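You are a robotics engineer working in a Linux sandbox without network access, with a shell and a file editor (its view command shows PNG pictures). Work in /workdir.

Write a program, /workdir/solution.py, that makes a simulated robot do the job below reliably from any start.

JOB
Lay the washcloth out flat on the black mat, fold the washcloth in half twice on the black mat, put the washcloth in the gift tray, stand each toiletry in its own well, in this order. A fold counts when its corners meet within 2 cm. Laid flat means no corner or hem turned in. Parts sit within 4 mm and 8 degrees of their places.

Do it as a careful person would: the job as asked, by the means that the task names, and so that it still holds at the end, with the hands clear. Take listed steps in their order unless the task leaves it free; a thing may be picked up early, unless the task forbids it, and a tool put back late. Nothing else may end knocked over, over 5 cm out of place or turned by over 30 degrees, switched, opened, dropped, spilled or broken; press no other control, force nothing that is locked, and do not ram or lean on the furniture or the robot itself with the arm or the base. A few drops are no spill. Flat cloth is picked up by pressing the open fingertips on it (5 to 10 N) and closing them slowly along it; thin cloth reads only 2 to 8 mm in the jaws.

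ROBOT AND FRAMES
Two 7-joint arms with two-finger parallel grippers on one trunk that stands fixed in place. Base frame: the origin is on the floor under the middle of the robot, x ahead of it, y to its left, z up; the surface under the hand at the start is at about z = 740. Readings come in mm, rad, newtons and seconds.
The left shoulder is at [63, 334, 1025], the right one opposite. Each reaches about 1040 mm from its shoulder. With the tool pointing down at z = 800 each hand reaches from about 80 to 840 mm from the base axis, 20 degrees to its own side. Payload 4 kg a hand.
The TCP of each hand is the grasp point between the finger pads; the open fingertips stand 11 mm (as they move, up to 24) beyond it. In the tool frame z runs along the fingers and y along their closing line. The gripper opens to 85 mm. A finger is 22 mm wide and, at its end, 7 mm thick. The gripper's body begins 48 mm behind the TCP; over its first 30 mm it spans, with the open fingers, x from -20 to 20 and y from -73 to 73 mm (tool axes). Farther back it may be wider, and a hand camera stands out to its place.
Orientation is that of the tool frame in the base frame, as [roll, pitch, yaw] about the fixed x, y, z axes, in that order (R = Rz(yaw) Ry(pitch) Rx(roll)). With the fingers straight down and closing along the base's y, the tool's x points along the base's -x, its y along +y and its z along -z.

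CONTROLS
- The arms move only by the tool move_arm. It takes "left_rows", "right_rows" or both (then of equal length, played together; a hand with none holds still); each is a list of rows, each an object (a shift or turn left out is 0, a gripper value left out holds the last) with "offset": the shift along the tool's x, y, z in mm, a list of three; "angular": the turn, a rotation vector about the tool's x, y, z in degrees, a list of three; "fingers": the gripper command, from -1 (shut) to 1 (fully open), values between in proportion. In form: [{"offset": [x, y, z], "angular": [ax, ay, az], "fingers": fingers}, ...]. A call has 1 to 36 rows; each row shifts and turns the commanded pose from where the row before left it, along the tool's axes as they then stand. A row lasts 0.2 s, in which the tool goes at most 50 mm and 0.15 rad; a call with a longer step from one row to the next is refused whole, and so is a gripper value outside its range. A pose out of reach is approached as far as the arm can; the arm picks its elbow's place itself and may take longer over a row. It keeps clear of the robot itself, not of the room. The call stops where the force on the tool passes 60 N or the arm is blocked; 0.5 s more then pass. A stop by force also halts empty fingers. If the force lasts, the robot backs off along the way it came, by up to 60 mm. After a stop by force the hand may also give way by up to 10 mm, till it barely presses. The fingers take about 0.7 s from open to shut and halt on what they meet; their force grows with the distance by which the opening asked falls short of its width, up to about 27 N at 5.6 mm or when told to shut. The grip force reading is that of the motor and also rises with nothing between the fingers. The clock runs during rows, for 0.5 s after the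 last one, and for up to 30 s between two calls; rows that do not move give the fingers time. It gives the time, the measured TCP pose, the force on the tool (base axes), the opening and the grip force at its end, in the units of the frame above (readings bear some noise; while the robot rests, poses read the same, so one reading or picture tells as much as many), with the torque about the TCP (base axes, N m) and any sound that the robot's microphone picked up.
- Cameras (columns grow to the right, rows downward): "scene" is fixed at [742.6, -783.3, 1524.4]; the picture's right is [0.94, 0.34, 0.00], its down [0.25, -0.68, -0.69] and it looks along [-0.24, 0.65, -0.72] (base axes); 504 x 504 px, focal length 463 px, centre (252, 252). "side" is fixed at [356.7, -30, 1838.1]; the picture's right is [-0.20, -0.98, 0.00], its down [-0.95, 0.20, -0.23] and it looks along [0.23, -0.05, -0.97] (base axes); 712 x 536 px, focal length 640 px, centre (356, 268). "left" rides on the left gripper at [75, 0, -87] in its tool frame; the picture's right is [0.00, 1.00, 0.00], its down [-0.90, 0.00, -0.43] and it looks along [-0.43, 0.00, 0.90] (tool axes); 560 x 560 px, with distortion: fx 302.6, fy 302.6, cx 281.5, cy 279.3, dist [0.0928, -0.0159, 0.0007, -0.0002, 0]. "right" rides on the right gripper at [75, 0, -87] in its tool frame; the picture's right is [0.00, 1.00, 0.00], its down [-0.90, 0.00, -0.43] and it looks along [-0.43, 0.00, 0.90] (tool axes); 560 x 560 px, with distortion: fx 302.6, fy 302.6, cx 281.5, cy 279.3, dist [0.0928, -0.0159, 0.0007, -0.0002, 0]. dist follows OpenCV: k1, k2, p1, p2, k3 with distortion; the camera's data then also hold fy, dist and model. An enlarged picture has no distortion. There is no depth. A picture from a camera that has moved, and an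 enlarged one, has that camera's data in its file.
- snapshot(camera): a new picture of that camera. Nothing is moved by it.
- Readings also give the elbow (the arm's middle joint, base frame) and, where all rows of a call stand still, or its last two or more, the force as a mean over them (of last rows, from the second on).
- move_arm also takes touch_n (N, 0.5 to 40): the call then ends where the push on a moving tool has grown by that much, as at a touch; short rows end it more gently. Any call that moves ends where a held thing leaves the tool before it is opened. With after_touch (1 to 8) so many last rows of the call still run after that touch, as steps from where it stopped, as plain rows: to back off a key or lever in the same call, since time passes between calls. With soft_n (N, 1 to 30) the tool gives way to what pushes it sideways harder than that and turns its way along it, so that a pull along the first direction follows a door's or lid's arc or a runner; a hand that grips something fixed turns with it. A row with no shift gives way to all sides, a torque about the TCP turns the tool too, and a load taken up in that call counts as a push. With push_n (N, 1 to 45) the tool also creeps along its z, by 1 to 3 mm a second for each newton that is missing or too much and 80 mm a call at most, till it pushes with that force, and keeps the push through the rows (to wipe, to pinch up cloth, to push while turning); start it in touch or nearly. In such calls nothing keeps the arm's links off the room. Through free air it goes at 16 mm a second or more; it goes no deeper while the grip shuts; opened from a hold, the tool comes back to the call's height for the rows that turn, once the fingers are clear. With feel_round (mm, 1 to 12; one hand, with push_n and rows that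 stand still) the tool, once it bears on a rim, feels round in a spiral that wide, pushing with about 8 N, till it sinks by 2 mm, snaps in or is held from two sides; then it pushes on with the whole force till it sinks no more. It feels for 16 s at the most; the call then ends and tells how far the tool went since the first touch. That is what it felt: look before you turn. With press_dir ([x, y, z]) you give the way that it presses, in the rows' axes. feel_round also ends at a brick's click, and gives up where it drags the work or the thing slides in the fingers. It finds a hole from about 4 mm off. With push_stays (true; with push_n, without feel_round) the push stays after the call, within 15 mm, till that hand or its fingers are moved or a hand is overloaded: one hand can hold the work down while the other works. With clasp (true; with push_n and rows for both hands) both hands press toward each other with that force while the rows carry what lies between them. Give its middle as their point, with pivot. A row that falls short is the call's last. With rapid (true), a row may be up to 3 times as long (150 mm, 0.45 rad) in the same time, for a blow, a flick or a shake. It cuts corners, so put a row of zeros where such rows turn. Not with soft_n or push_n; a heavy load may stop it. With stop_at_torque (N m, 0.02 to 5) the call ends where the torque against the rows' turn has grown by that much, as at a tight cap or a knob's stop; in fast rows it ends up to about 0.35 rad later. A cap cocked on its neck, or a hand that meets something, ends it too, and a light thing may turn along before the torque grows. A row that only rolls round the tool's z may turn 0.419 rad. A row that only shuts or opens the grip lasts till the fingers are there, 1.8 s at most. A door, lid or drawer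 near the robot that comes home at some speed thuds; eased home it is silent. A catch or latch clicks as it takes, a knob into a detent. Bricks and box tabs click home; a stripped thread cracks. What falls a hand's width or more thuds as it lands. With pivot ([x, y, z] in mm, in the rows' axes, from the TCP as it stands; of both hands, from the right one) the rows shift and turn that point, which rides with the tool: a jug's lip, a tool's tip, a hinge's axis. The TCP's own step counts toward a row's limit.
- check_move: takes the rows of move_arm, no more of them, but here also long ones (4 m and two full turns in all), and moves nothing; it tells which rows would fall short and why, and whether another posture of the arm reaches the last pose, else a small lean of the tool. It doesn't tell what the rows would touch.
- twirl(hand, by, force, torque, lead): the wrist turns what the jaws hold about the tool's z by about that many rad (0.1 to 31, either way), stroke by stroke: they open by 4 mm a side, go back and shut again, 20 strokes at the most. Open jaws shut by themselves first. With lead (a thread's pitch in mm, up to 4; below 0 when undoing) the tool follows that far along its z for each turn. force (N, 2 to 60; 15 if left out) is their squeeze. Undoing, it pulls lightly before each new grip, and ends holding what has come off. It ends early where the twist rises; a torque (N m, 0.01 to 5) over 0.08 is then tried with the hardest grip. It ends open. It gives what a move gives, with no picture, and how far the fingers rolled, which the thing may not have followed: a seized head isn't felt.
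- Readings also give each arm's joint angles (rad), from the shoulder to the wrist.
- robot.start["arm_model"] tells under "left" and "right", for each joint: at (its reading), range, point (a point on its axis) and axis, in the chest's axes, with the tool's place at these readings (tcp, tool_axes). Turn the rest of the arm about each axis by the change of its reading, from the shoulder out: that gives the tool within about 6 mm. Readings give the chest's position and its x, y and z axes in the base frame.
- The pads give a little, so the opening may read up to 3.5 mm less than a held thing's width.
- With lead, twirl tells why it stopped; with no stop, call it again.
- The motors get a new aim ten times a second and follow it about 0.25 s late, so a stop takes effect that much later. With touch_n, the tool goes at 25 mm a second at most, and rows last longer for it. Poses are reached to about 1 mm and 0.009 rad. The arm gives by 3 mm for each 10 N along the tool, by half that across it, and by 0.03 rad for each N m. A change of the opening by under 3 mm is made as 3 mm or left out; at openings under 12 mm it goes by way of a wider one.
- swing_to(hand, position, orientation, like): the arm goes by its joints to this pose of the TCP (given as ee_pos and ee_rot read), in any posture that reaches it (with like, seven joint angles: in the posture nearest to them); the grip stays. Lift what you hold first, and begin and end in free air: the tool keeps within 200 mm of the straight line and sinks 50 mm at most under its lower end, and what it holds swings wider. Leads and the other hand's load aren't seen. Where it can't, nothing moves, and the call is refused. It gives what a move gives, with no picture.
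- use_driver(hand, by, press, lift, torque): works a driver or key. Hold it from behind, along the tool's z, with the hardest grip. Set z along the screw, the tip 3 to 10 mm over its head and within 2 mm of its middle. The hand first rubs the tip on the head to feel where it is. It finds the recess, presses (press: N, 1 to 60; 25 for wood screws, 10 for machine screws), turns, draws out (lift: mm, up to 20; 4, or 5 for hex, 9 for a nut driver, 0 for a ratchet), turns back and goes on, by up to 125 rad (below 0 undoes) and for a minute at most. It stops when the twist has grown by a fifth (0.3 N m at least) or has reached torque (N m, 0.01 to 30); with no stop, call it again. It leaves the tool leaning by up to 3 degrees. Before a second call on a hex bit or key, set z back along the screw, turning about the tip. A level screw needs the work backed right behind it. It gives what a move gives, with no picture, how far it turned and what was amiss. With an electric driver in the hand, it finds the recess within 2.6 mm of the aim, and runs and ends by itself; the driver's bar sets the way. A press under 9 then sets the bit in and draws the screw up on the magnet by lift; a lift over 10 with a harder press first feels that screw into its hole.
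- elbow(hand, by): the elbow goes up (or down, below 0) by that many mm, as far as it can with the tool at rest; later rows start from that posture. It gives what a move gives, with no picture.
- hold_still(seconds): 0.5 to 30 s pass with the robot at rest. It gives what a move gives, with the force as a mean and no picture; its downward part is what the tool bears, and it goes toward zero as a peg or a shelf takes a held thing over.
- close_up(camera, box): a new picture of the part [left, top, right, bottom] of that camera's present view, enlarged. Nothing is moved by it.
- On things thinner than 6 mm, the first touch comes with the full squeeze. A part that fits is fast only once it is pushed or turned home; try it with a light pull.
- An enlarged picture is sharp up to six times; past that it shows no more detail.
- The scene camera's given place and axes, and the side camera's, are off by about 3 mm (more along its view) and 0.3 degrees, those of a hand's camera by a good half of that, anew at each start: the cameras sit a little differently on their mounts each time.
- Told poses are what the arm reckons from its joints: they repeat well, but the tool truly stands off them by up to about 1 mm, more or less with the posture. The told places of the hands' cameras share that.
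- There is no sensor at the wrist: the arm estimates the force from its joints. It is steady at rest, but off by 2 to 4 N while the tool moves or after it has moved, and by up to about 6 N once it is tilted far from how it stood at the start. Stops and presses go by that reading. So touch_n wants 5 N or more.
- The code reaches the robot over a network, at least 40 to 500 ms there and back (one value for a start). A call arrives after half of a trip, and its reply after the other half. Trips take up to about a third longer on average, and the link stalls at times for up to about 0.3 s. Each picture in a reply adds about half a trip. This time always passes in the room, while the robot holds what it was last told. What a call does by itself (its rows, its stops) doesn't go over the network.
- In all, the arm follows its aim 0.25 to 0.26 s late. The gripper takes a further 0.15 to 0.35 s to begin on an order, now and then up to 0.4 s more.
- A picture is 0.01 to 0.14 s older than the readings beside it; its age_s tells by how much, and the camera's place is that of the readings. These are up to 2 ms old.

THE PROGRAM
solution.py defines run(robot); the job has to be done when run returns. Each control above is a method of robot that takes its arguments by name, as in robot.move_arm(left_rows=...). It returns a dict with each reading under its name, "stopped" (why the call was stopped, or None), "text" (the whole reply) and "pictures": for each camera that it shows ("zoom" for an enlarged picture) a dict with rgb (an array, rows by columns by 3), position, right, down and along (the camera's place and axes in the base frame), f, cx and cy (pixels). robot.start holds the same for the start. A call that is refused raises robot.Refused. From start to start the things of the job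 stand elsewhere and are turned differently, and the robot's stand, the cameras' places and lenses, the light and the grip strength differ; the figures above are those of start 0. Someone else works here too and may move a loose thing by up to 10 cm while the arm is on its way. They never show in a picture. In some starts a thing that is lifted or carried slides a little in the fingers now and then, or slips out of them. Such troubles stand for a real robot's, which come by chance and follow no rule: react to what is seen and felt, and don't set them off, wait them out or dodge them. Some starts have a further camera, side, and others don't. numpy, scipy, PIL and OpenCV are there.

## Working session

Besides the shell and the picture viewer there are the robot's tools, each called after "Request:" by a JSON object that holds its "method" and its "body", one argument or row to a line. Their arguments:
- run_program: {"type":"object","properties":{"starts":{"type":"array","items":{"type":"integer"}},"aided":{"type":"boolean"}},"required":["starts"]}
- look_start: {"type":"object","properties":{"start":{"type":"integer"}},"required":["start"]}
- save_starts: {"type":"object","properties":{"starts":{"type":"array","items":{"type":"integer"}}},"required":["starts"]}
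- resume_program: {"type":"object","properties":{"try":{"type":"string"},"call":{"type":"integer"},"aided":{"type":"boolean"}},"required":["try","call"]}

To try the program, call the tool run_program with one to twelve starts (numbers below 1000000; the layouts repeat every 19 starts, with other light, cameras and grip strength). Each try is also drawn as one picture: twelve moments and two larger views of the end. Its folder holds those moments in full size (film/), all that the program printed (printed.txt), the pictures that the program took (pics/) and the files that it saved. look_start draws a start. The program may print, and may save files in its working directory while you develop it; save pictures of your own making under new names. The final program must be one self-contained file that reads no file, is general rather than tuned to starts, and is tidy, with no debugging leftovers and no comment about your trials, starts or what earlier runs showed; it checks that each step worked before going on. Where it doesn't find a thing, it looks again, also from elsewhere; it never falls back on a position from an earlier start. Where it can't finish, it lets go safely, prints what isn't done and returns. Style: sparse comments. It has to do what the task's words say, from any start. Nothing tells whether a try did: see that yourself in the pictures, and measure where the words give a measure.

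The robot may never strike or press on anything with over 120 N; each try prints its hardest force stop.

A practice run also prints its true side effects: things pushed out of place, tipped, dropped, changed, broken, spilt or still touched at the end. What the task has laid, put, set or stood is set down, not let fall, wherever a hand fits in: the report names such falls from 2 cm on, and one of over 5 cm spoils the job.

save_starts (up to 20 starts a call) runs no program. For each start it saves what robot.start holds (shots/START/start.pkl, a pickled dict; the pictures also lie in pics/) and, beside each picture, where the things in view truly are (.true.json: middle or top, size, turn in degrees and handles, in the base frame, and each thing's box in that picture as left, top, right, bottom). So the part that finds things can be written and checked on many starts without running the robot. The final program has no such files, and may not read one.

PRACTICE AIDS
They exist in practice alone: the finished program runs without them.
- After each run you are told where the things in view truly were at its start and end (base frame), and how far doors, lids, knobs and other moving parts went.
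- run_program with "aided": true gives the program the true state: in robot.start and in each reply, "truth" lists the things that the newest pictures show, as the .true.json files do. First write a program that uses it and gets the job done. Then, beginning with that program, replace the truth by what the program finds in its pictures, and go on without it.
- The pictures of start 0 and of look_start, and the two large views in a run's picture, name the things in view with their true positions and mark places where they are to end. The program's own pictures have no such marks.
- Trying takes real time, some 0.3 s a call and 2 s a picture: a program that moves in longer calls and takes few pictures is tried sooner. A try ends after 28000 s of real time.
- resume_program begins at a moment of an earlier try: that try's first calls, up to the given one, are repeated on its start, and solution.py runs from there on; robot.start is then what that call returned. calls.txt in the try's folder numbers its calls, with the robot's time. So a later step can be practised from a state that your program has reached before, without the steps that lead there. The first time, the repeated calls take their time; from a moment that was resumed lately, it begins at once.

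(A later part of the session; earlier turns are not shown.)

```bash
cd /workdir && cat src/f_items.py dev/shim.py dev/mk.sh dev/e11.py dev/ev.py dev/t_surv2.py dev/lib.py
```

```text
# ---------------------------------------------------------------- handling the toiletries

HAND = 'right'


class Grasp:
    """A hold from above on a standing toiletry, leaned no more than the arm needs."""

    def __init__(self, thing, yaw, higher):
        self.width = 2 * (np.max(WELLS[thing.name][1]) - 1)
        self.opening = self.width + 16
        self.height = max(thing.height - 22, TRAY_TOP - WELL_FLOOR + 3 + tip_length(self.width)) + higher
        self.R = within_reach(HAND, thing.point(self.height - 10), down(yaw))[1]

    def pose(self, thing, above=0.0):
        pads = thing.point(self.height - 12)
        return pads - 12 * self.R[:, 2] + UP * above, self.R


class Packer:
    """Finds the tray and stands the toiletries in its wells."""

    def __init__(self, rig):
        self.rig = rig
        self.tray = self.cast = None
        self.things = {}
        self.placed = set()

    def look(self, target, eye, yaws=(-90, 90)):
        self.rig.rise([HAND], SAFE_Z)
        self.rig.travel({HAND: self.rig.vantage(HAND, target, eye, yaws)}, OPEN)
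        return self.rig.snap(HAND)

    def seated(self, name):
        return Thing(name, self.tray.spot(WELL_ROW, WELLS[name][0], WELL_FLOOR), self.tray.R @ turn(UP, 90))

    def shown(self, view, tray, held=None):
        """Which of the tray's edge points neither the hand nor a toiletry hides."""
        points = tray.edges()[0]
        rays = points - view.origin
        rays /= np.linalg.norm(rays, axis=1, keepdims=True)
        steps = view.origin + rays[:, None] * np.arange(45, 165, 3)[:, None]
        free = clearance(steps, self.rig.pose(HAND), self.rig.width(HAND), False).min(1) > 3
        cover = np.zeros(view.rgb.shape[:2], np.uint8)
        for thing in [self.seated(name) for name in self.placed] + [held] * bool(held):
            cv2.fillConvexPoly(cover, cv2.convexHull(np.int32(view.project(thing.surface()))), 1)
        return free & (view.sample(cv2.dilate(cover, None, iterations=5), points[None])[0] == 0)

    def track_tray(self, view, held=None, reach=0):
        tray = search_tray(view, self.tray, reach) if reach else self.tray
        tray = fit_tray(view, tray, self.shown(view, tray, held))
        self.tray = tray or self.tray
        return tray is not None

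    def find_tray(self, near):
        for x, y in ((0, 0), (100, -120), (-100, -120), (0, 120), (0, -300)):
            self.tray = near.moved(x, y, 0)
            view = self.look(self.tray.spot(0, -30, TRAY_TOP), self.tray.spot(-20, -50, TRAY_TOP + 420))
            if self.track_tray(view, reach=200):
                self.cast = colour_cast(view, self.tray)
                P['cast'] = self.cast  # DEV
                return
        raise Trouble('the tray was not found')

    def calibrate(self):
        """Learns the camera's errors by turning the hand over the wells."""
        rig = self.rig
        sightings, poses = [], []
        for yaw, height in ((-90, 150), (0, 125), (90, 110)):
            rig.travel({HAND: within_reach(HAND, self.tray.spot(WELL_ROW, 0, TRAY_TOP + height - 24), down(yaw))}, OPEN)
            view = rig.snap(HAND)
            if not (self.track_tray(view) or self.track_tray(view, reach=30)):
                return False
            sightings.append((view, self.tray, self.shown(view, self.tray)))
            poses.append(rig.pose(HAND))
        on_mount = mount_error(sightings)
        if on_mount is None:
            return False
        offsets = np.concatenate([view.origin - p for (view, _, _), (p, _) in zip(sightings, poses)])
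        in_room = np.linalg.lstsq(np.vstack([np.c_[R, np.eye(3, 2)] for _, R in poses]), offsets, rcond=None)[0][3:]
        rig.errors[HAND] = on_mount, at(in_room, 0)
        return True

    def survey(self):
        """Finds the toiletries that are not yet in their wells."""
        self.things, sights = {}, []
        wanted = [name for name in WELLS if name not in self.placed]
        for target, eye in (((60, -160), (-30, -250)), ((90, -160), (150, -250)), ((60, -140), (60, -120)),
                            ((-120, -60), (-190, -160)), ((250, -100), (210, -200)), ((60, -330), (60, -330)),
                            ((60, 40), (60, -40)), ((60, 40), (-60, -40))):
            view = self.look(self.tray.spot(*target, TABLE), self.tray.spot(*eye, TABLE + 440))
            sights.append(Colours(view, self.cast))
            for earlier, name in itertools.product(sights[:-1], wanted):
                if name not in self.things:
                    self.things.update({name: thing for thing in standing(name, [earlier, sights[-1]])[:1] if thing.seen})
            if len(self.things) == len(wanted):
                break
        log('SURVEY', len(sights), [(n[:4], t.foot[:2], t.quality) for n, t in self.things.items()])  # DEV

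    def obstacles(self, name):
        others = [self.seated(n) for n in self.placed] + [t for n, t in self.things.items() if n != name]
        return np.vstack([self.tray.edges()[0]] + [thing.surface() for thing in others])

    def choose_grasp(self, thing):
        obstacles = self.obstacles(thing.name)
        far = self.tray.R[:, 0] @ (thing.foot - self.tray.centre) > 170

        def merit(grasp):
            p, R = grasp.pose(thing)
            ahead = self.tray.R[:, 0] @ R
            return (min(clearance(obstacles, (p, R), grasp.opening).min(), 16) / 4 + 10 * min(0.06, ease(HAND, p, R))
                    - 8 * abs(R[2, 1]) - 2 * abs(R[2, 0]) - grasp.height / 12 - abs(wrap(heading(R[:, 0]) + 90)) / 400
                    - far * (2 * max(0, ahead[0]) + 0.5 * abs(ahead[1])))

        yaws = range(0, 360, 15) if thing.round else heading(thing.R[:, 0]) + vec(0, 180)
        return max((Grasp(thing, yaw, higher) for yaw in yaws for higher in (0, 17 * (not thing.round))), key=merit)

    def spot_thing(self, thing, reach):
        """Looks again at a standing toiletry; None if it is not within about `reach` of where it was."""
        sights = [Colours(self.rig.zoom(HAND, np.vstack([square(thing.foot, reach + 30), thing.surface()])), self.cast)]
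        found = [fit_thing(thing, sights, np.eye(3)[:2], [] if thing.round else [UP], 2)]
        if reach > 20:
            found += standing(thing.name, sights, thing.foot[2])
        best = max(found, key=lambda t: t.quality * (norm(t.foot - thing.foot) < reach + 15))
        log('SPOT', thing.name, best.foot, best.quality)  # DEV
        return best if best.seen else None

    def pick(self, name):
        """Closes in on a toiletry, looking again at each stage, and takes hold of it."""
        rig, thing = self.rig, self.things[name]
        for _ in range(4):
            grasp = self.choose_grasp(thing)
            rig.rise([HAND], SAFE_Z)
            rig.travel({HAND: within_reach(HAND, at(thing.foot, max(SAFE_Z - 24, thing.point(thing.height + 70)[2])),
                                           grasp.R)}, grasp.opening)
            for above, reach in ((thing.height - grasp.height + 34, 100), (0, 10), (None, 10)):
                before, thing = thing, self.spot_thing(thing, reach)
                if thing is None and reach > 20:
                    raise Trouble(f'the {name} is no longer where it was seen')
                if thing is None or norm(thing.foot - before.foot) > (10 if reach > 20 else 3):
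                    thing = self.things[name] = thing or before
                    break
                if above is None:
                    return self.close_on(before, grasp)
                if not rig.go(HAND, *grasp.pose(thing, above), **({} if above else {'touch_n': 7})):
                    break
        raise Trouble(f'the hand did not get round the {name}')

    def close_on(self, thing, grasp):
        rig = self.rig
        rig.fingers([HAND], 0)
        if abs(rig.width(HAND) - grasp.width) > 3:
            raise Trouble(f'the {thing.name} is not held squarely')
        p, R = rig.pose(HAND)
        axis = unit(np.cross(R[:, 1], np.cross(thing.R[:, 2], R[:, 1])))
        pads = thing.point(grasp.height - 12)
        pads -= R[:, 1] * ((pads - p) @ R[:, 1])
        return Thing(thing.name, pads - axis * (grasp.height - 12), np.c_[np.cross(R[:, 1], axis), R[:, 1], axis])

    def place(self, held):
        rig, name = self.rig, held.name
        hold, width = rig.pose(HAND), rig.width(HAND)

        def over(z, yaw=-90):
            R = self.tray.R @ turn(UP, yaw + 180) @ held.R.T @ hold[1]
            return at(self.seated(name).foot, z) - R @ hold[1].T @ (held.foot - hold[0]), R

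        def check():
            if abs(rig.width(HAND) - width) > 3:
                raise Trouble(f'the {name} slipped out of the fingers')

        obstacles = self.obstacles(name)
        line = np.linspace(held.foot, self.seated(name).foot, 60)
        near = np.linalg.norm((obstacles[:, None] - line)[..., :2], axis=2).min(1) < 55
        z = obstacles[near, 2].max() + 20
        tip = hold[0] + tip_length(0) * hold[1][:, 2]
        rig.move({HAND: [(hold[0] + UP * 12, hold[1]), within_reach(HAND, tip + UP * (z - held.foot[2]), hold[1])]}, 20)
        check()
        rig.travel({HAND: over(z)})
        check()
        view, now = rig.snap(HAND), held.carried(hold, rig.pose(HAND))
        if not (self.track_tray(view, now) or self.track_tray(view, now, 130)):
            log('NO TRAY')  # DEV
        rig.go(HAND, *over(TRAY_TOP + 14), step=20)
        now = held.carried(hold, rig.pose(HAND))
        self.track_tray(rig.zoom(HAND, np.vstack([square(at(now.foot, TRAY_TOP), 65), now.surface()])), now)
        rig.go(HAND, *over(WELL_FLOOR - 6), touch_n=7)
        check()
        log('DEPTH', held.carried(hold, rig.pose(HAND)).foot - self.seated(name).foot)  # DEV
        rig.fingers([HAND], width + 14)
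        rig.rise([HAND], SAFE_Z + 20)
        self.placed.add(name)
        del self.things[name]
        self.track_tray(rig.snap(HAND))

import time as _time
_LOG = open('log.txt', 'w'); _T0 = _time.time(); _N = [0]; VERBOSE = [1]
np.set_printoptions(precision=1, suppress=True, linewidth=200)
def _fmt(x):
    if isinstance(x, (float, np.floating)): return '%.2f' % x
    if isinstance(x, np.ndarray): return str(np.round(x.astype(float), 1).tolist())
    if isinstance(x, (list, tuple)): return '(' + ', '.join(_fmt(v) for v in x) + ')'
    return str(x)
def log(*a):
    _LOG.write(' '.join(_fmt(x) for x in a) + '\n'); _LOG.flush()
_PREV = {}
def truth(rig, name, key='centre'):
    for t in rig.state.get('truth') or []:
        if t['name'] == name and key in t: return t
def note(rig, name, rep):
    _N[0] += 1
    s = '#%d %s' % (_N[0], name[:5])
    if 't' in rep:
        s += ' t=%.1f r=%d' % (rep['t'], _time.time() - _T0)
        for h in HANDS:
            cur = np.array(rep[h + '_ee_pos'] + [rep[h + '_width'], rep[h + '_gripper_force'] / 3, rep[h + '_joint angles'][6] * 30])
            if h not in _PREV or np.abs(cur - _PREV[h]).max() > 0.7:
                s += ' | %s %s F%s w%.1f g%.0f' % (h[0].upper(), rep[h + '_ee_pos'], rep[h + '_force'], rep[h + '_width'], rep[h + '_gripper_force'])
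                if VERBOSE[0] > 1: s += ' q%s' % np.round(rep[h + '_joint angles'], 1).tolist()
            _PREV[h] = cur
        t = truth(rig, 'washcloth')
        if t:
            c = np.array(t['own_corners']).astype(int)
            if 'c' not in _PREV or np.abs(c - _PREV['c']).max() > 1:
                s += ' | C ' + ' '.join(','.join(map(str, v)) for v in c) + ' o%.2f top%d' % (t['lies_open'], t['top_z']); _PREV['c'] = c
    for t in rep.get('truth') or []:
        if (t['name'] in PARTS or t['name'] == 'gift tray') and 'centre' in t:
            c = np.array(t['centre'] + [t['tilt']])
            if t['name'] not in _PREV or np.abs(c - _PREV[t['name']]).max() > 0.5:
                p, R = rig.pose('right'); rel = (c[:3] - p) @ R
                s += ' | %s %s' % (t['name'][:4], c.astype(int).tolist()) + (' in%s' % np.round(rel, 1).tolist() if norm(rel) < 60 else '')
            _PREV[t['name']] = c
    log(s.replace(', ', ','))
    for l in rep['text'].split('\n'):
        if not l.startswith(('t:', 'left_', 'right_', 'chest', 'taken')) and 'joints allow' not in l and 'of its own' not in l:
            log('   >>', l.split('; the commanded')[0][:220])
def show(rig, cam, Pt, r):
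    if not SHOW[0]: return
    if cam not in _PREV:
        try: _PREV[cam] = View(rig.robot.start['pictures'][cam]) if cam in rig.robot.start['pictures'] else rig.snap(cam)
        except Exception: return
    view = _PREV[cam]; uv = view.project(Pt + r * np.vstack([np.eye(3), -np.eye(3)]))
    half = min((uv.max(0) - uv.min(0)).max() / 2, view.size.min() / 2)
    mid = np.clip((uv.max(0) + uv.min(0)) / 2, half, view.size - half)
    v = rig.call('close_up', camera=cam, box=[int(round(v)) for v in (*(mid - half), *(mid + half))])['pictures']['zoom']
    cv2.imwrite('show_%03d.jpg' % _N[0], v['rgb'][..., ::-1])
SHOW = [1]
def corners(rig): return np.array(truth(rig, 'washcloth')['own_corners'], float)
P = {}
def log_corners(rig, cs):
    C = corners(rig) if truth(rig, 'washcloth') else np.zeros((1, 3))
    for c in cs:
        k = np.argmin(np.linalg.norm((C - c.point)[:, :2], axis=1))
        log('CORNER', c.point[:2], 'true', k, 'err', int(norm((C[k] - c.point)[:2])), 'score', int(c.score), 'h', int(c.height), 'ang', int(c.angle), 'rad', c.radius, 'len', *c.lengths)
KEYS = {(533, 50): 0, (576, 190): 1, (500, 269): 2, (501, 239): 3, (543, 120): 4, (518, 142): 5, (517, 175): 6, (492, 203): 7, (484, 289): 8, (415, 148): 9, (477, 183): 10, (546, 161): 11, (496, 231): 12, (527, 84): 13, (628, 76): 14, (514, 306): 15, (538, 110): 16, (471, 199): 17, (534, 263): 18}
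def layout(rig):
    m = np.array(truth(rig, 'washcloth')['centre'][:2])
    return KEYS[min(KEYS, key=lambda k: norm(m - k))]
def result(rig, tag, view=None):
    t = truth(rig, 'washcloth')
    if view is not None: cv2.imwrite('view_%s.jpg' % tag, view.rgb[..., ::-1])
    if not t: return
    C = corners(rig); D = np.linalg.norm((C[:, None] - C)[..., :2], axis=2); D3 = np.linalg.norm(C[:, None] - C, axis=2)
    s = ''
    if tag.startswith('f1'):
        for i in np.argsort(-C[:, 1])[[0, 3]]:
            j = np.argsort(D[i])[1]; a, b = (i, j) if C[i, 2] > C[j, 2] else (j, i); s += ' %d-%d%s' % (a, b, (C[a] - C[b]).astype(int).tolist())
    else:
        o = np.argsort(C[:, 2]); s = 'maxxy %d max3 %d ' % (D.max(), D3.max()) + str((C[o] - C[o[0]]).astype(int)[1:].tolist())
    log('RESULT', tag, '#%d' % _N[0], s.replace(', ', ','), 'open', t['lies_open'], 'top', int(t['top_z']), t['centre'], '' if view is None else box_round(cloth_outline(view, 752)))

import pickle
_D = open('d.pkl', 'wb')
def keep(rig, hand, view):
    pickle.dump(dict(kind='view', n=_N[0], hand=hand, pose=rig.pose(hand), width=rig.width(hand), origin=view.origin, axes=view.axes, truth=rig.state.get('truth'), cast=P.get('cast')), _D); _D.flush()
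def log_miss(rig, part):
    for h in part: pickle.dump(dict(kind='miss', n=_N[0], hand=h, goal=part[h][-1], pose=rig.pose(h), stopped=rig.state['stopped']), _D)
cd /workdir; cat src/[a-y]*.py dev/shim.py $1 > solution.py; python3 -m py_compile solution.py; date
def run(robot):
    rig = Rig(robot); cl = Cloth(rig); pk = Packer(rig)
    cl.find_mat(); rig.travel({'left': cl.parked('left')})
    pk.find_tray(Tray(*cl.spot(cl.mat, 0, -320)[:2], cl.yaw)); log('CAL', pk.calibrate())
    pk.survey()
    for name in WELLS:
        for _ in range(2):
            try:
                if name in pk.things: pk.place(pk.pick(name))
                break
            except Trouble as t:
                log('TROUBLE', t); rig.fingers([HAND], 70); pk.survey()
import sys,pickle,glob,numpy as np
np.set_printoptions(precision=1,suppress=True,linewidth=200)
def load(d):
    o=[]
    with open(d+'/d.pkl','rb') as f:
        while 1:
            try: o.append(pickle.load(f))
            except Exception: return o
if __name__=='__main__':
    A=[]
    for d in sorted(glob.glob('/workdir/runs/%s_start*'%sys.argv[1])):
        M=[m for m in load(d) if m['kind']=='miss' and m['hand']=='right']
        for a,b in zip(M,M[1:]):
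            ea,eb=(m['pose'][0]-m['goal'][0] for m in (a,b))
            if not a['stopped'] and not b['stopped'] and max(abs(ea).max(),abs(eb).max())<4: A.append((ea,eb))
    A=np.array(A); print(len(A),str(A.std(0).round(2).tolist()),[round(np.corrcoef(A[:,0,k],A[:,1,k])[0,1],2) for k in range(3)])
def views(d):
    from lib import pic
    fs=[f for f in sorted(glob.glob(d+'/pics/*.png'),key=lambda f:int(f.split('/')[-1].split('_')[0])) if '/000_' not in f]
    import json
    V=[m for m in load(d) if m['kind']=='view']; out=[]; k=0
    for m in V:
        while k<len(fs) and np.linalg.norm(np.array(json.load(open(fs[k][:-4]+'.json'))['position'])-m['origin'])>12: k+=1
        if k<len(fs): m['file']=fs[k]; k+=1; out.append(m)
    return out
from t_item import *
from ev import views
def V(m):
    v=View(pic(m['file'])); v.origin=m['origin']; v.axes=m['axes']; return v
if __name__=='__main__':
  for s in range(20,30):
    d=f'/workdir/runs/016_start{s}'; M=[m for m in views(d) if m['cast'] is not None]
    S=[m for m in M if m['origin'][2]>1150]; S=S[-3:-1] if s==21 else S[-8:-6] if s==22 else S[:2]
    C=[Colours(V(m),m['cast']) for m in S]; T={t['name']:t for m in S for t in m['truth']}; o=''; t0=time.time()
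    for n in PARTS:
        if n not in T or T[n]['foot_top_z'][0]>750: continue
        g['convincing']=lambda t:True
        f=search_thing(n,C,attitudes(n,True),[740,770]); ok=[x for x in f if norm(x.middle-T[n]['centre'])<12]; bad=[x for x in f if norm(x.middle-T[n]['centre'])>45]
        o+=' | %s %s/%s'%(n[:3],'%d %.2f q%.2f'%(f.index(ok[0]),ok[0].score,ok[0].quality)+'z%d'%ok[0].R[2,2] if ok else '----','%.2f'%max(b.quality for b in bad) if bad else '----')
    print(s,o,round(time.time()-t0))
    o=''
    for m in M:
        for t in m['truth']:
            if 'zoom' in m['file'] and t['name'] in PARTS and t['foot_top_z'][0]<742 and t['tilt']==0 and norm((m['pose'][0]-t['centre'])[:2])<25:
                th=fit_thing(Thing(t['name'],at(t['centre'],740),turn(UP,t['yaw'])),[Colours(V(m),m['cast'])],np.eye(3)[:2],[UP],2); o+=' %s%d'%(t['name'][:2],th.quality*100)+(str((th.foot-t['centre'])[:2].round(1).tolist()) if 'jar' in t['name'] else '')
    print('   ',o)
import json,glob,sys,os
import numpy as np,cv2
def load_src(*names):
    g={'log':lambda *a:None,'note':lambda *a:None}
    for f in sorted(glob.glob('/workdir/src/*.py')):
        if not names or os.path.basename(f)[0] in names: exec(compile(open(f).read(),f,'exec'),g)
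    return g
def pic(f):
    d=json.load(open(f[:-4]+'.json')); d['rgb']=cv2.imread(f)[...,::-1].copy(); return d
def montage(ims,cols,sz,out='/workdir/dev/v.png'):
    o=[]
    for im in ims:
        k=sz/max(im.shape[:2]); im=cv2.resize(im,None,fx=k,fy=k,interpolation=cv2.INTER_AREA if k<1 else cv2.INTER_CUBIC)
        if im.ndim==2: im=np.dstack([im]*3)
        c=np.zeros((sz,sz,3),np.uint8); c[:im.shape[0],:im.shape[1]]=im[:sz,:sz]; o.append(c)
    while len(o)%cols: o.append(np.zeros((sz,sz,3),np.uint8))
    cv2.imwrite(out,np.vstack([np.hstack(o[i:i+cols]) for i in range(0,len(o),cols)])[...,::-1])
def label(im,t,p=(4,18),s=0.6,c=(255,255,0)):
    p=tuple(int(v) for v in p); cv2.putText(im,t,p,0,s,(0,0,0),3); cv2.putText(im,t,p,0,s,c,1)
def ip(p): return tuple(int(round(v)) for v in p)
def surveys():
    out=[]
    for d in sorted(glob.glob('/workdir/runs/00[89]_start*')+glob.glob('/workdir/runs/010_start*')):
        try: l=open(d+'/log.txt').read().strip().split('\n')[-1]
        except Exception: continue
        if l.startswith('TRUTH'):
            T={t['name']:t for t in eval(l[6:]) if 'centre' in t}
            out.append((int(d.split('start')[-1]),sorted(glob.glob(d+'/pics/*_right.png'))[-3:],T))
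    return sorted(out,key=lambda o:o[0])
```

```bash
cd /workdir && cat src/b_clothvis.py src/e_cloth.py
```

```text
# ---------------------------------------------------------------- seeing the cloth

MAT = vec(360, 380)
MAT_TOP = TABLE + 2
CLOTH = 280.0
CLOTH_TOP = MAT_TOP + 3.5


def chroma(rgb):
    """Log ratios of red and of blue to green."""
    c = np.log(rgb.astype(np.float32) + 4)
    return c[..., 0] - c[..., 1], c[..., 2] - c[..., 1]


def largest(mask):
    labels, n = ndimage.label(mask)
    return labels == 1 + np.argmax(np.bincount(labels.ravel())[1:]) if n else mask


def border(mask):
    found = cv2.findContours(mask.astype(np.uint8), cv2.RETR_EXTERNAL, cv2.CHAIN_APPROX_NONE)[0]
    return max(found, key=cv2.contourArea)[:, 0].astype(float)


def area(outline):
    return cv2.contourArea(outline[:, :2].astype(np.float32), oriented=True)


def balanced(view, blur=0.8):
    """The picture, smoothed, with the colour cast of its grey parts taken out."""
    rgb = cv2.GaussianBlur(view.rgb.astype(np.float32), (0, 0), blur)
    red, blue = chroma(rgb)
    grey = (np.abs(red) < 0.14) & (np.abs(blue) < 0.18) & (rgb.max(2) < 240) & (rgb[..., 1] > 30)
    if grey.sum() > 500:
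        rgb *= np.exp(-vec(np.median(red[grey]), 0, np.median(blue[grey]))).astype(np.float32)
    return rgb


def pink_mask(view):
    rgb = balanced(view)
    red, blue = chroma(rgb)
    excess = rgb[..., 0] - rgb[..., 1]
    core = largest(ndimage.binary_opening((red > 0.18) & (blue > -0.03) & (blue < 0.75 * red) & (excess > 20)))
    if core.sum() < 150:
        return None
    pale = (rgb[..., 0] > 190) & (excess > 16) & (blue > 0.015)
    mask = (excess > 0.42 * np.median(excess[core])) & (red > 0.12) & (blue > -0.14) | pale
    return ndimage.binary_fill_holes(ndimage.binary_propagation(core & mask, mask=mask))


def cloth_outline(view, z):
    """The cloth's outline on the plane at height z: anticlockwise, a point for each millimetre."""
    mask = pink_mask(view)
    if mask is None:
        return None
    line = view.on_plane(ndimage.gaussian_filter1d(border(mask), 1.0, axis=0, mode='wrap'), z)
    line = line if area(line) > 0 else line[::-1]
    line = np.vstack([line, line[:1]])
    run = np.r_[0, np.cumsum(np.linalg.norm(np.diff(line, axis=0), axis=1))]
    if not 200 < run[-1] < 4000:
        return None
    return np.column_stack([np.interp(np.arange(int(run[-1])), run, line[:, k]) for k in range(3)])


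def middle(outline):
    m = cv2.moments(outline[:, :2].astype(np.float32))
    return vec(m['m10'] / m['m00'], m['m01'] / m['m00'], outline[0, 2])


class Corner:
    """A sharp, roughly square tip of an outline."""

    def __init__(self, outline, index):
        self.index = index
        sides, anchors, self.lengths = [], [], []
        for way in (1, -1):
            run = outline[(index + way * np.arange(260)) % len(outline)]
            anchor = run[4:17].mean(0)
            side = unit(run[11:17].mean(0) - run[4:10].mean(0))
            chords = run[8:] - run[:-8]
            bent = chords[4:] @ side < 0.8 * np.linalg.norm(chords[4:], axis=1)
            self.lengths.append(8 + (np.argmax(bent) if bent.any() else len(bent)))
            sides.append(side)
            anchors.append(anchor)
        self.sides = sides
        self.angle = np.degrees(np.arccos(np.clip(sides[0] @ sides[1], -1, 1)))
        self.inward = unit(sides[0] + sides[1])
        along = np.linalg.lstsq(np.column_stack([sides[0], -sides[1]]), anchors[1] - anchors[0], rcond=None)[0]
        self.point = anchors[0] + along[0] * sides[0]
        half = np.radians(self.angle / 2)
        self.radius = norm(self.point - outline[index]) * np.sin(half) / max(1 - np.sin(half), 0.05)


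def sharp_corners(outline):
    ahead, behind = np.roll(outline, -7, 0) - outline, outline - np.roll(outline, 7, 0)
    bend = np.degrees(np.arctan2(np.cross(behind, ahead)[:, 2], (ahead * behind).sum(1)))
    peaks = np.flatnonzero((bend > 45) & (bend == ndimage.maximum_filter1d(bend, 21, mode='wrap')))
    found = [Corner(outline, i) for i in peaks]
    return [c for c in found if 55 < c.angle < 112 and c.radius < 6.5]


def meet(origins, directions):
    """The point nearest to several rays, and by how much they miss it."""
    across = [np.eye(3) - np.outer(d, d) for d in map(unit, directions)]
    point = np.linalg.solve(sum(across), sum(A @ o for A, o in zip(across, origins)))
    return point, max(norm(A @ (point - o)) for A, o in zip(across, origins))


def lying_corners(views, z):
    """Corners seen from two places, with their true heights, the most open first."""
    outlines = [cloth_outline(view, z) for view in views]
    if any(outline is None for outline in outlines):
        return []
    first, second = map(sharp_corners, outlines)
    found = []
    for a in first:
        for b in second:
            if norm(a.point - b.point) < 12 and a.inward @ b.inward > 0.9:
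                origins = [view.origin for view in views]
                point, miss = meet(origins, [a.point - origins[0], b.point - origins[1]])
                if miss < 2.5:
                    best = max(a, b, key=lambda c: min(c.lengths))
                    best.height = point[2] - z
                    best.point = at(point, z)
                    best.score = (min(70, *best.lengths) + 0.1 * min(100, max(best.lengths))
                                  - 4 * max(0, abs(best.height) - 4) - 1.5 * max(0, abs(a.angle + b.angle - 180) / 2 - 8)
                                  - 6 * max(0, (a.radius + b.radius) / 2 - 3.5))
                    found.append(best)
    return sorted(found, key=lambda c: -c.score)


def box_round(points):
    """The centre, the two sides and the turn (within 45 degrees) of the smallest rectangle round the points."""
    centre, sides, yaw = cv2.minAreaRect(points[:, :2].astype(np.float32))
    if abs(wrap(yaw, 180)) > 45:
        sides = sides[::-1]
    return vec(*centre, points[0, 2]), vec(*sides), wrap(yaw, 90)


def mat_box(view):
    """The rectangle round the dark patch that the cloth lies on."""
    rgb = balanced(view, 1.2)
    red, blue = chroma(rgb)
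    clear = np.broadcast_to(np.arange(len(rgb))[:, None] < view.centre[1] + 0.12 * view.focal[1], red.shape)
    grey = (np.abs(red) < 0.2) & (np.abs(blue) < 0.22) & clear
    level = cv2.threshold(np.uint8(16 * np.sqrt(rgb[..., 1][grey])), 0, 255, cv2.THRESH_OTSU)[0]
    dark = grey & (16 * np.sqrt(rgb[..., 1]) < level)
    cloth = pink_mask(view)
    if cloth is not None:
        dark |= ndimage.binary_dilation(cloth, iterations=3) & clear
    patch = largest(ndimage.binary_opening(ndimage.binary_fill_holes(dark), iterations=4))
    patch &= grey
    if patch.sum() < 2000:
        return None
    return box_round(view.on_plane(cv2.convexHull(np.argwhere(patch)[:, ::-1].astype(np.int32))[:, 0], MAT_TOP))


def flat_corners(outline):
    """The four corners, from the far left one anticlockwise, if the outline is that of the cloth lying flat."""
    centre, sides, yaw = box_round(outline)
    if np.abs(sides - CLOTH).max() > 18:
        return None
    tips = [int(np.argmax(outline @ toward(yaw + a))) for a in (45, 135, 225, 315)]
    points = outline[tips]
    spans = np.linalg.norm(points - np.roll(points, 1, 0), axis=1)
    diagonals = np.linalg.norm(points[:2] - points[2:], axis=1) / np.sqrt(2)
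    log('FLAT', area(outline) / CLOTH ** 2, spans, diagonals)  # DEV
    if area(outline) < 0.96 * CLOTH ** 2 or spans.min() < CLOTH - 20 or diagonals.min() < CLOTH - 11:
        return None
    corners = [Corner(outline, tip) for tip in tips]
    for corner, point in zip(corners, points):
        corner.inward = unit(centre - point)
        corner.point = point - corner.inward * 1.5
    return corners


def edge_pairs(outline, corners):
    """Pairs of corners that one edge of the cloth joins, in anticlockwise order, the best first."""
    place = {c: np.argmin(np.linalg.norm(outline - c.point, axis=1)) for c in corners}
    pairs = []
    for a, b in itertools.permutations(corners, 2):
        run, chord = (place[b] - place[a]) % len(outline), b.point - a.point
        if (CLOTH - 50 < run < CLOTH + 40 and 185 < norm(chord) < CLOTH + 10 and min(a.score, b.score) > 42
                and min(a.sides[0] @ unit(chord), -b.sides[1] @ unit(chord)) > 0.5):
            pairs.append((min(a.score, b.score) + 0.2 * norm(chord) - 0.3 * abs(run - CLOTH), a, b))
    return sorted(pairs, key=lambda pair: -pair[0])


# ---------------------------------------------------------------- handling the cloth

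JAWS = 55.0
BITE = 49.0
INSET = BITE / np.sqrt(2)
SPAN = CLOTH - 46
SAFE_Z = TABLE + 170


class Pinch:
    """A hold on the cloth. The inner finger lands on `spot`, and `way` leads from the outer finger to it."""

    def __init__(self, hand, spot, way, sign, jaws=JAWS, layers=1):
        self.hand, self.way, self.sign, self.jaws, self.layers = hand, way, sign, jaws, layers
        self.step = P.get('steps', (0, 2, 8, 0, 20))[layers]
        self.spot = at(spot, MAT_TOP + self.step + 1)
        leans = {deg: lean(self.tool(way), toward(way + 90), deg) for deg in range(-36, 37, 4)}
        eases = {}
        for deg, self.R in leans.items():
            eases[deg] = min(0.1, ease(hand, *self.above(0)), ease(hand, *self.above(90, jaws))) - abs(deg) / 300
        best = max(eases, key=eases.get)
        self.R, self.ease = leans[best], eases[best]
        self.spot += toward(way + 90) * np.clip(best / 2.5, -7, 7)

    def tool(self, way):
        return down(way + 90 * self.sign)

    def twist(self):
        """Roughly how far the wrist's last joint is from the middle of its range."""
        return wrap(heading(self.R[:, 0]) - heading(self.spot - shoulder(self.hand)))

    def above(self, height, opening=None):
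        """The pose, raised by `height`, with the inner fingertip on the cloth and the outer one on the mat."""
        opening = 6.0 * self.layers if opening is None else opening
        R = lean(self.R, toward(self.way), min(P.get('maxtilt', 20), 57 * self.step / (opening + 7)))
        back = self.sign * R[:, 1] * opening / 2 if self.layers else 0
        return tcp(self.spot + UP * height - back, R, opening), R

    def closing(self):
        openings = np.arange(self.jaws - 4, max(14, 5 * self.layers), -4)
        poses = [(*self.above(0, w), w) for w in openings] + [(*self.above(0, openings[-1] - 8), 0)] * 3
        return rows_of(self.above(0, self.jaws), poses)

    def pose(self, tip, way, slope=0.0, slope_way=0.0):
        return within_reach(self.hand, tip, lean(self.tool(way), toward(slope_way), slope))


class Cloth:
    """Lays the washcloth flat, folds it and puts it in the tray."""

    def __init__(self, rig):
        self.rig = rig
        self.mat = self.yaw = None

    def spot(self, centre, x, y, z=0.0):
        return at(centre, CLOTH_TOP + z) + toward(self.yaw) * x + toward(self.yaw + 90) * y

    def local(self, v):
        return turn(UP, -self.yaw) @ v

    def berth(self):
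        """Where on the mat the flat cloth is easiest to reach."""
        return self.spot(self.mat, np.clip(self.local(vec(550, 0, 0) - self.mat)[0], -5, 12), -12)

    def parked(self, hand):
        y = max(self.mat[1] + 300, 420) if hand == 'left' else self.mat[1] - 380
        p = vec(470, y, TABLE + 230)
        yaw = max(range(-180, 180, 15), key=lambda a: min(0.1, ease(hand, p, down(a)))
                  - abs(self.rig.roll_to(hand, p, down(a))) / 50)
        return p, down(yaw)

    def find_mat(self):
        rig = self.rig
        rig.rise(HANDS, SAFE_Z)
        for x, y in ((510, 160), (450, 300), (600, 0), (450, -150)):
            self.mat = vec(x, y, MAT_TOP)
            for _ in range(3):
                rig.travel({'left': rig.vantage('left', self.mat, self.mat + vec(-40, 0, 560)),
                            'right': self.parked('right')}, OPEN)
                box = mat_box(rig.snap('left'))
                log('MAT', box)  # DEV
                if box is None or box[1].min() < 150:
                    break
                self.mat, sides, self.yaw = box
                if np.abs(np.sort(sides) - MAT).max() < 14:
                    return
        raise Trouble('the mat was not found')

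    def view(self, hand, target=None, half=215.0):
        rig = self.rig
        target = self.mat if target is None else target
        goals = {hand: rig.vantage(hand, target, target + UP * (2.05 * half + 30), self.yaw + vec(0, 90, -90, 180))}
        if rig.width(OTHER[hand]) > 20:
            goals[OTHER[hand]] = self.parked(OTHER[hand])
        rig.rise(goals, SAFE_Z)
        rig.travel(goals, OPEN)
        return rig.zoom(hand, square(target, half, self.yaw))

    def corners(self, hand, first, target, half=215.0):
        """Takes a second picture beside the first, to tell corners lying on the mat from folds."""
        p, R = self.rig.pose(hand)
        poses = []
        for angle in (0, 180, 90 * SIDE[hand]):
            swing = turn(toward(angle + 90), 14)
            poses.append((target + swing @ (p - target), swing @ R))
        self.rig.travel({hand: max(poses, key=lambda pose: min(0.1, ease(hand, *pose)) - pose[0][0] / 1e4)})
        found = lying_corners([first, self.rig.zoom(hand, square(target, half, self.yaw))], CLOTH_TOP)
        log_corners(self.rig, found)  # DEV
        return found

    def holds(self, hand):
        return self.rig.width(hand) > 1.0

    def pinch(self, pinches, outline):
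        """Presses the open fingertips down and sweeps the outer one up to the inner one."""
        rig = self.rig
        hands = [g.hand for g in pinches]
        if not rig.travel({g.hand: g.above(90, g.jaws) for g in pinches}, pinches[0].jaws):
            raise Trouble('the cloth is out of reach')
        for g in pinches:
            outer = g.spot - toward(g.way) * g.jaws * (0.9 if g.layers else 0.4)
            rim = outline[np.linalg.norm((outline - outer)[:, :2], axis=1) < 20]
            now = cloth_outline(rig.zoom(g.hand, square(outer, 60, g.way)), outline[0, 2])
            if now is None or any(np.linalg.norm(now - p, axis=1).min() > 15 for p in rim[::5]):
                raise Trouble('the cloth is no longer where it was seen')
        rig.move({g.hand: [g.above(8, g.jaws)] for g in pinches}, 25)
        for _ in range(3):
            rig.call('move_arm', **{hand + '_rows': [{}] * 4 for hand in hands}, push_n=7)
            if all(rig.force(hand)[2] > 3 for hand in hands):
                break
        rig.call('move_arm', **{g.hand + '_rows': g.closing() for g in pinches}, push_n=7)
        rig.move({g.hand: [g.above(16)] for g in pinches}, 8)
        if not all(map(self.holds, hands)):
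            raise Trouble('the fingers missed the cloth')

    def carry(self, paths, step=22.0):
        """Moves the holding hands through their poses, and checks that the cloth came along."""
        self.rig.move(paths, step)
        if not all(map(self.holds, paths)):
            raise Trouble('the cloth slipped out of the fingers')
        if any(norm(self.rig.pose(hand)[0] - path[-1][0]) > 20 for hand, path in paths.items()):
            raise Trouble('the arm could not carry the cloth there')

    def release(self, ways, opening=30.0, away=60.0):
        """Opens the hands and draws each out of the cloth in its given direction."""
        rig = self.rig
        rig.fingers(ways, opening)
        paths = {}
        for hand, way in ways.items():
            p, R = rig.pose(hand)
            tip = p + tip_length(0) * R[:, 2] + toward(way) * away
            paths[hand] = [within_reach(hand, tip + UP * z, R) for z in (2, 90)]
        rig.move(paths, 15)

    def let_down(self):
        """Lays whatever is held on the mat and lets go."""
        rig = self.rig
        shut = [hand for hand in HANDS if rig.width(hand) < 20]
        paths = {}
        for hand in filter(self.holds, shut):
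            p, R = rig.pose(hand)
            x, y = np.clip(self.local(p - self.mat)[:2], -MAT / 2 + 40, MAT / 2 - 40)
            if p[2] > TABLE + 70:
                paths[hand] = [within_reach(hand, self.spot(self.mat, x, y, z), R) for z in (p[2] - TABLE - 24, 25)]
        if paths:
            rig.move(paths, 15)
        if shut:
            rig.fingers(shut, JAWS)
        rig.rise(HANDS, SAFE_Z)

    def edge_pose(self, g, hang_way, centre, x, z, swing, slope):
        """One hand's pose in holding an edge stretched across the mat; `swing` goes from -1 (far) to 1 (near)."""
        side = SIDE[g.hand]
        tip = self.spot(centre, x, side * SPAN / 2, z)
        return g.pose(tip, hang_way + 45 * side * swing, slope, self.yaw - side * (90 - 45 * swing))

    def pair(self, options, across):
        """Chooses a pinch for each hand, and its `way` once the edge hangs across the mat."""
        best = []
        for pinches in itertools.product(*options):
            body = np.sign(sum(wrap(g.way - heading(across)) for g in pinches if len(options[HANDS.index(g.hand)]) > 1))
            way = self.yaw + 90 + 90 * body
            eases = [min(0.15, ease(g.hand, *self.edge_pose(g, way, self.berth(), x, z, swing, 0)))
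                     for g in pinches for x, z, swing in ((120, 200, 0), (-105, 0, 1))]
            turns = [g.twist() + wrap(way - g.way) for g in pinches]
            room = gap(*(g.above(0, g.jaws) for g in pinches))
            score = (sum(g.ease for g in pinches) + min(eases) + min(0, room - 25) / 30
                     - sum(max(0, abs(t) - 130) for t in turns) / 30
                     - sum(abs(self.rig.roll_to(g.hand, *g.above(0))) for g in pinches) / 100)
            best.append((score, pinches, way, room))
        score, pinches, way, room = max(best, key=lambda choice: choice[0])
        log('PAIR', score, [g.sign for g in pinches], way, room)  # DEV
        if room < 0:
            raise Trouble('there is no room for both hands')
        return pinches, way

    def options(self, hand, corner):
        return [Pinch(hand, corner.point + corner.inward * BITE, heading(corner.inward), sign) for sign in (1, -1)]

    def spread(self, pinches, way):
        """Lifts the cloth by two neighbouring corners and trails it onto the mat, toward the robot."""
        rig, berth = self.rig, self.berth()
        tips = [rig.pose(g.hand)[0] + tip_length(0) * rig.pose(g.hand)[1][:, 2] for g in pinches]
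        centre, across = (tips[0] + tips[1]) / 2, tips[0] - tips[1]
        length, half = CLOTH - INSET, CLOTH / 2 - INSET
        top = self.spot(berth, 60, 0, length + 45)
        paths = {}
        for g in pinches:
            side, path = SIDE[g.hand], []
            for s, rise in ((0, 0.5), (0.25, 0.8), (0.5, 1), (0.75, 1)):
                angle = heading(across) + s * wrap(self.yaw + 90 - heading(across))
                reach = min(half, norm(across) / 2 * (1 - rise) + half * rise)
                tip = at(centre + (top - centre) * s, CLOTH_TOP + (length + 45) * rise) + toward(angle) * side * reach
                path.append(g.pose(tip, g.way + s * wrap(way - g.way), 35 * s, angle + 90 + 90 * side))
            for x, z, swing, slope in ((60, length + 45, 0, 35), (CLOTH / 2 + 35, length + 20, 0, 35),
                                       (CLOTH / 2 + 10, length - 25, 0, 35), (20, 115, 0.4, 35),
                                       (-half + 28, 22, 1, 35), (-half, 10, 1, 35)):
                path.append(self.edge_pose(g, way, berth, x, z, swing, slope))
            paths[g.hand] = path
        self.carry({hand: path[:6] for hand, path in paths.items()}, 30)
        show(rig, 'scene', berth + vec(100, 0, 130), 200)  # DEV
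        self.carry({hand: path[6:] for hand, path in paths.items()})
        self.release({hand: self.yaw + 135 * SIDE[hand] for hand in HANDS})

    def neighbour(self, g):
        """A corner lying at the far end of an edge that runs straight from the holding hand."""
        hand = OTHER[g.hand]
        p, R = self.rig.pose(g.hand)
        held = at(p + tip_length(0) * R[:, 2], CLOTH_TOP)
        target = held + toward(g.way) * 210
        view = self.view(hand, target, 170)
        found = [c for c in self.corners(hand, view, target, 170)
                 if 195 < norm(c.point - held) < CLOTH and c.score > 30 and max(c.lengths) > 150
                 and c.sides[np.argmax(c.lengths)] @ unit(held - c.point) > 0.9]
        return (found[0] if found else None), cloth_outline(view, CLOTH_TOP)

    def open_out(self, view, outline, attempt):
        corners = self.corners('left', view, self.mat)
        pairs = edge_pairs(outline, corners)
        if pairs:
            best = max(pairs, key=lambda pair: pair[0] + 20 * abs(unit(pair[2].point - pair[1].point)[1] + 0.2))
            a, b = sorted(best[1:], key=lambda c: -c.point[1])
            pinches, way = self.pair([self.options('left', a), self.options('right', b)], a.point - b.point)
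            self.pinch(pinches, outline)
            return self.spread(pinches, way)
        g = max(self.options('right', corners[0]), key=lambda g: g.ease - abs(g.twist()) / 3000)
        self.rig.travel({'left': self.parked('left')})
        self.pinch([g], outline)
        self.carry({'right': [g.above(60), g.pose(g.spot - toward(g.way) * 135 + UP * 70, g.way)]})
        g.spot = g.spot - toward(g.way) * 135
        corner, outline = self.neighbour(g)
        if corner is None:
            raise Trouble('no second corner came out')
        pinches, way = self.pair([self.options('left', corner), [g]], corner.point - self.rig.pose('right')[0])
        self.pinch(pinches[:1], outline)
        self.spread(pinches, way)

    def lay_flat(self):
        """Returns the outline and the corners of the flat cloth."""
        for attempt in range(4):
            view = self.view('left')
            outline = cloth_outline(view, CLOTH_TOP)
            corners = flat_corners(outline)
            if corners:
                return outline, corners
            try:
                self.open_out(view, outline, attempt)
            except Trouble as trouble:
                log('TROUBLE', trouble)  # DEV
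                self.let_down()
        raise Trouble('the washcloth is not laid flat')

    def first_fold(self, outline, corners):
        """Takes the two far corners over to the near ones."""
        centre, sides, yaw = box_round(outline)
        ahead, left = toward(yaw), toward(yaw + 90)
        far = corners[0], corners[3]
        near = (corners[1].point + corners[2].point) / 2
        if P['fold'] == 'bis':
            options, full = [self.options(h, c) for h, c in zip(HANDS, far)], 1
        else:
            options, full = [[Pinch(h, c.point - ahead * BITE - left * SIDE[h] * 25, yaw + 180, sign) for sign in (1, -1)]
                             for h, c in zip(HANDS, far)], 0
        pinches, _ = self.pair(options, left)
        self.pinch(pinches, outline)
        paths = {}
        for g in pinches:
            side = SIDE[g.hand]
            start = g.spot
            end = start + ahead * ((near - start) @ ahead + P['inset'])
            wider = left * side * (SPAN / 2 - abs((start - centre) @ left) if full else 3)
            paths[g.hand] = [
                g.pose(start + (end - start) * s + UP * z + wider * min(1, 3 * s), yaw + 180 + 45 * side * swing * full,
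                       slope * (1 if full else swing), yaw - full * side * (90 - 45 * swing))
                for s, z, swing, slope in ((0.12, 42, -0.7, 12), (0.3, 72, -0.3, 25), (0.5, 85, 0, 35), (0.7, 74, 0.3, 35),
                                           (0.88, 48, 0.7, 35), (1, 16, 1, 35))]
        self.carry(paths, 15)
        show(self.rig, 'scene', self.mat + vec(-60, 0, 30), 170)  # DEV
        self.release({hand: yaw + 180 - 45 * SIDE[hand] * full for hand in HANDS})

    def second_fold(self, outline):
        """Takes the right end of the doubled cloth over to its left end."""
        centre, sides, yaw = box_round(outline)
        left = toward(yaw + 90)
        bite = P['jaws2'] - 7
        spot = centre - left * (sides[1] / 2 - bite) + toward(yaw) * P['x2']
        g = max((Pinch('left', spot, yaw + 90, sign, P['jaws2'], 2) for sign in (1, -1)), key=lambda g: g.ease - abs(g.twist()) / 3000)
        self.pinch([g], outline)
        span = left * (sides[1] - 2 * bite + P['over2'])
        path = [g.pose(g.spot + span * s + UP * z, yaw + 90, slope, yaw - 90)
                for s, z, slope in ((0.12, 38, -20), (0.3, 62, -10), (0.5, 74, 0), (0.7, 68, 15), (0.88, 48, 28), (1, 22, 35))]
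        self.carry({'left': path[:2]}, 15)
        show(self.rig, 'scene', centre + vec(0, 0, 30), 130)  # DEV
        self.carry({'left': path[2:]}, 15)
        show(self.rig, 'scene', centre + vec(0, 60, 30), 110)  # DEV
        self.release({'left': yaw + 90}, 40, 75)
```

```bash
cd /workdir && cat dev/e8.py dev/e9.py dev/t_item.py dev/c.sh; ls runs | head -100 | tr '\n' ' '; nproc; free -g
```

```text
def run(robot):
    rig = Rig(robot); L = layout(rig); cl = Cloth(rig)
    T = np.array(truth(rig, 'gift tray')['centre'])
    k = [7, 10, 11, 12, 13, 16, 17, 18].index(L)
    P.update((dict(fold='bis', inset=36), dict(fold='perp', inset=46))[k % 2])
    P.update(jaws2=(60, 75)[k // 2 % 2], x2=(-10, -25)[k // 4], over2=5)
    log('PARAM', str(P))
    try:
        cl.find_mat()
        outline, cs = cl.lay_flat(); log('RESULT flat #%d' % _N[0], truth(rig, 'washcloth')['lies_open'], box_round(outline)[0] - cl.mat, box_round(outline)[2])
        cl.first_fold(outline, cs)
        view = cl.view('left'); result(rig, 'f1', view)
        cl.second_fold(cloth_outline(view, 752))
        view = cl.view('left'); result(rig, 'f2', view)
    except Trouble as t:
        log('TROUBLE', t); cl.let_down()
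    rig.travel({'left': cl.parked('left')})
    for tg, eye in ((T + vec(-50, -150, 0), vec(-30, 0, 440)), (T + vec(170, -150, 0), vec(-60, 0, 440)), (T + vec(94, 0, 18), vec(-40, 0, 200))):
        rig.travel({'right': rig.vantage('right', tg, tg + eye, (0,))}, 85); rig.snap('right')
    log('TRUTH', str([t for t in rig.state['truth']]))
def run(robot):
    rig = Rig(robot); cl = Cloth(rig); cl.mat = vec(501, 230, 742); cl.yaw = 0.0
    G = cl.mat + vec(-65, -320, 4)
    view = cl.view('left'); result(rig, 'f2', view)
    outline = cloth_outline(view, 756); centre, sides, yaw = box_round(outline)
    hand = 'right'
    if MODE in ('spine1', 'ends', 'spine2', 'free'):
        way = yaw + {'spine1': 180, 'ends': -90, 'spine2': 90, 'free': 0}[MODE]
        depth = sides[0 if MODE in ('spine1', 'free') else 1]; jaws = 80
        arm = depth / 2 - (jaws - 5); length = depth - jaws + 5; layers = 4
        opts = [Pinch(hand, centre - toward(way) * arm, way, s, jaws, 4) for s in (1, -1)]; rel = 0
    else:
        way = yaw + {'c4': -45, 'cs': -135, 'cc': 135}[MODE]
        tipc = outline[np.argmin(outline @ toward(way))]; spot = tipc + toward(way) * 24
        arm = (centre - spot) @ toward(way); length = arm + 100
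        opts = [Pinch(hand, spot, way + 90, s, 85, 0) for s in (1, -1)]; rel = 90
    g = max(opts, key=lambda g: g.ease - abs(g.twist()) / 3000); log('EASE', g.ease)
    rig.travel({'left': cl.parked('left')})
    try:
        cl.pinch([g], outline); show(rig, 'scene', centre + UP * 20, 110)
        u = toward(way)
        cl.carry({hand: [g.pose(g.spot + u * length * a + UP * (length * b + c), way + rel, 15, way) for a, b, c in ((0.1, 0.5, 0), (0.3, 0.9, 0), (0.4, 1, 50))]}, 15)
        show(rig, 'scene', centre + UP * 80, 110); result(rig, 'air')
        way2 = way - yaw; u = toward(way2); end = at(G - u * arm, g.spot[2] + 4)
        cl.carry({hand: [g.pose(end + u * length * a + UP * (length * b + c), way2 + rel, 15, way2) for a, b, c in ((0.4, 1, 50), (0.4, 0.9, 0))]}, 15)
        show(rig, 'scene', G + UP * 50, 130)
        cl.carry({hand: [g.pose(end + u * length * a + UP * (length * b + c), way2 + rel, 20, way2) for a, b, c in ((0.2, 0.5, 0), (0, 0, 8))]}, 12)
        show(rig, 'scene', G + UP * 20, 130)
        rig.fingers([hand], 60); rig.rise([hand], SAFE_Z)
    except Trouble as t:
        log('TROUBLE', t); cl.let_down(); G = centre
    rig.travel({hand: rig.vantage(hand, G, G + vec(-60, 60, 300))}, 85)
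    result(rig, 'in', rig.zoom(hand, square(G, 120)))
    log('GOAL', G)
import sys,pickle,time; sys.path.insert(0,'/workdir/dev')
from lib import *
g=load_src('a','b','c','d'); globals().update({k:v for k,v in g.items() if not k.startswith('__')})
np.set_printoptions(precision=2,suppress=True,linewidth=200)
def data():
    for s in (0,4,8,9,12,17):
        d=f'/workdir/runs/015_start{s}'; D=pickle.load(open(f'/workdir/dev/d{s}.pkl','rb'))
        fs=[f for f in sorted(glob.glob(d+'/pics/*.png')) if '000_' not in f]
        A=np.vstack([np.c_[d['pose'][1],np.eye(3)[:,:2]] for d in D[1:4]]); y=np.concatenate([d['origin']-d['pose'][0] for d in D[1:4]])
        b=at(np.linalg.lstsq(A,y,rcond=None)[0][3:],0); name=None
        T=[t for t in D[0]['truth'] if t['name']=='gift tray' and 'centre' in t][0]['centre']; cast=colour_cast(View(pic(fs[0])),Tray(T[0],T[1],0))
        for d,f in zip(D,fs):
            if d['tag'] in PARTS: name=d['tag']
            t=[t for t in d['truth'] if t['name']==name]
            if not t: continue
            v=View(pic(f)).adjusted(D[0]['e']); v.origin=v.origin-b; v.cast=cast
            yield s,name,d,v,t[0]
def draw(v,th):
    im=v.rgb.copy()
    for h in th.hulls(v): cv2.polylines(im,[np.int32(h*16)],True,(255,0,0),1,cv2.LINE_AA,4)
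    return im
if __name__=='__main__':
    ims=[]
    for s,name,d,v,t in data():
        c=Colours(v,v.cast)
        if d['tag']==name:
            f=standing(name,[c]); th=f[0]
            print(s,name[:5],(th.foot-t['centre'])[:2].round(1),'' if th.round else round(wrap(heading(th.R[:,0])-t['yaw'],180),1),th.match(c),[round(x.quality,2) for x in f[1:]],end=' ')
            if s==0: ims.append(draw(v,th)[160:420,160:420])
        if d['tag']=='held':
            t0=Thing(name,np.array(t['centre'])-UP*PARTS[name][-1][3]/2,turn(UP,t['yaw'])); R=d['pose'][1]
            th=fit_thing(t0.moved(R@vec(3,0,-4)),[c],R.T,[R[:,1]]); t2=fit_thing(t0.moved(R@vec(3,0,-4)),[c],R.T)
            print('HELD',(th.foot-t0.foot).round(1),round(th.R[1,2]*57,1),(t2.foot-t0.foot).round(1),th.match(c))
            if s==0: ims.append(draw(v,th))
    montage(ims[::2]+ims[1::2],5,380)
# c.sh log from to : compact view
sed -n "/^#$2 /,/^#$3 /p" $1 | grep -v -E "^#[0-9]+ (close|snaps)" | sed 's/ F\[[^]]*\]//g; s/ move_ t=[0-9.]* r=[0-9]*//; s/\([0-9]\)\.[0-9]\([],]\)/\1\2/g' | cut -c1-${4:-190}
002_start0 003_start10 003_start4 004_start10 004_start4 005_start10 005_start3 005_start4 005_start5 005_start6 005_start7 006_start10 006_start3 006_start4 006_start5 006_start6 006_start7 007_start0 007_start10 007_start15 007_start4 007_start5 007_start7 008_start0 008_start1 008_start14 008_start15 008_start3 008_start9 009_start2 009_start3 009_start4 009_start5 009_start6 009_start8 010_start10 010_start11 010_start12 010_start13 010_start16 010_start17 010_start18 010_start7 011_start12 012_start12 013_start12 014_start12 015_start0 015_start12 015_start17 015_start4 015_start8 015_start9 016_start20 016_start21 016_start22 016_start23 016_start24 016_start25 016_start26 016_start27 016_start28 016_start29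 2
               total        used        free      shared  buff/cache   available
Mem:               3           0           3           0           0           3
Swap:              0           0           0
```

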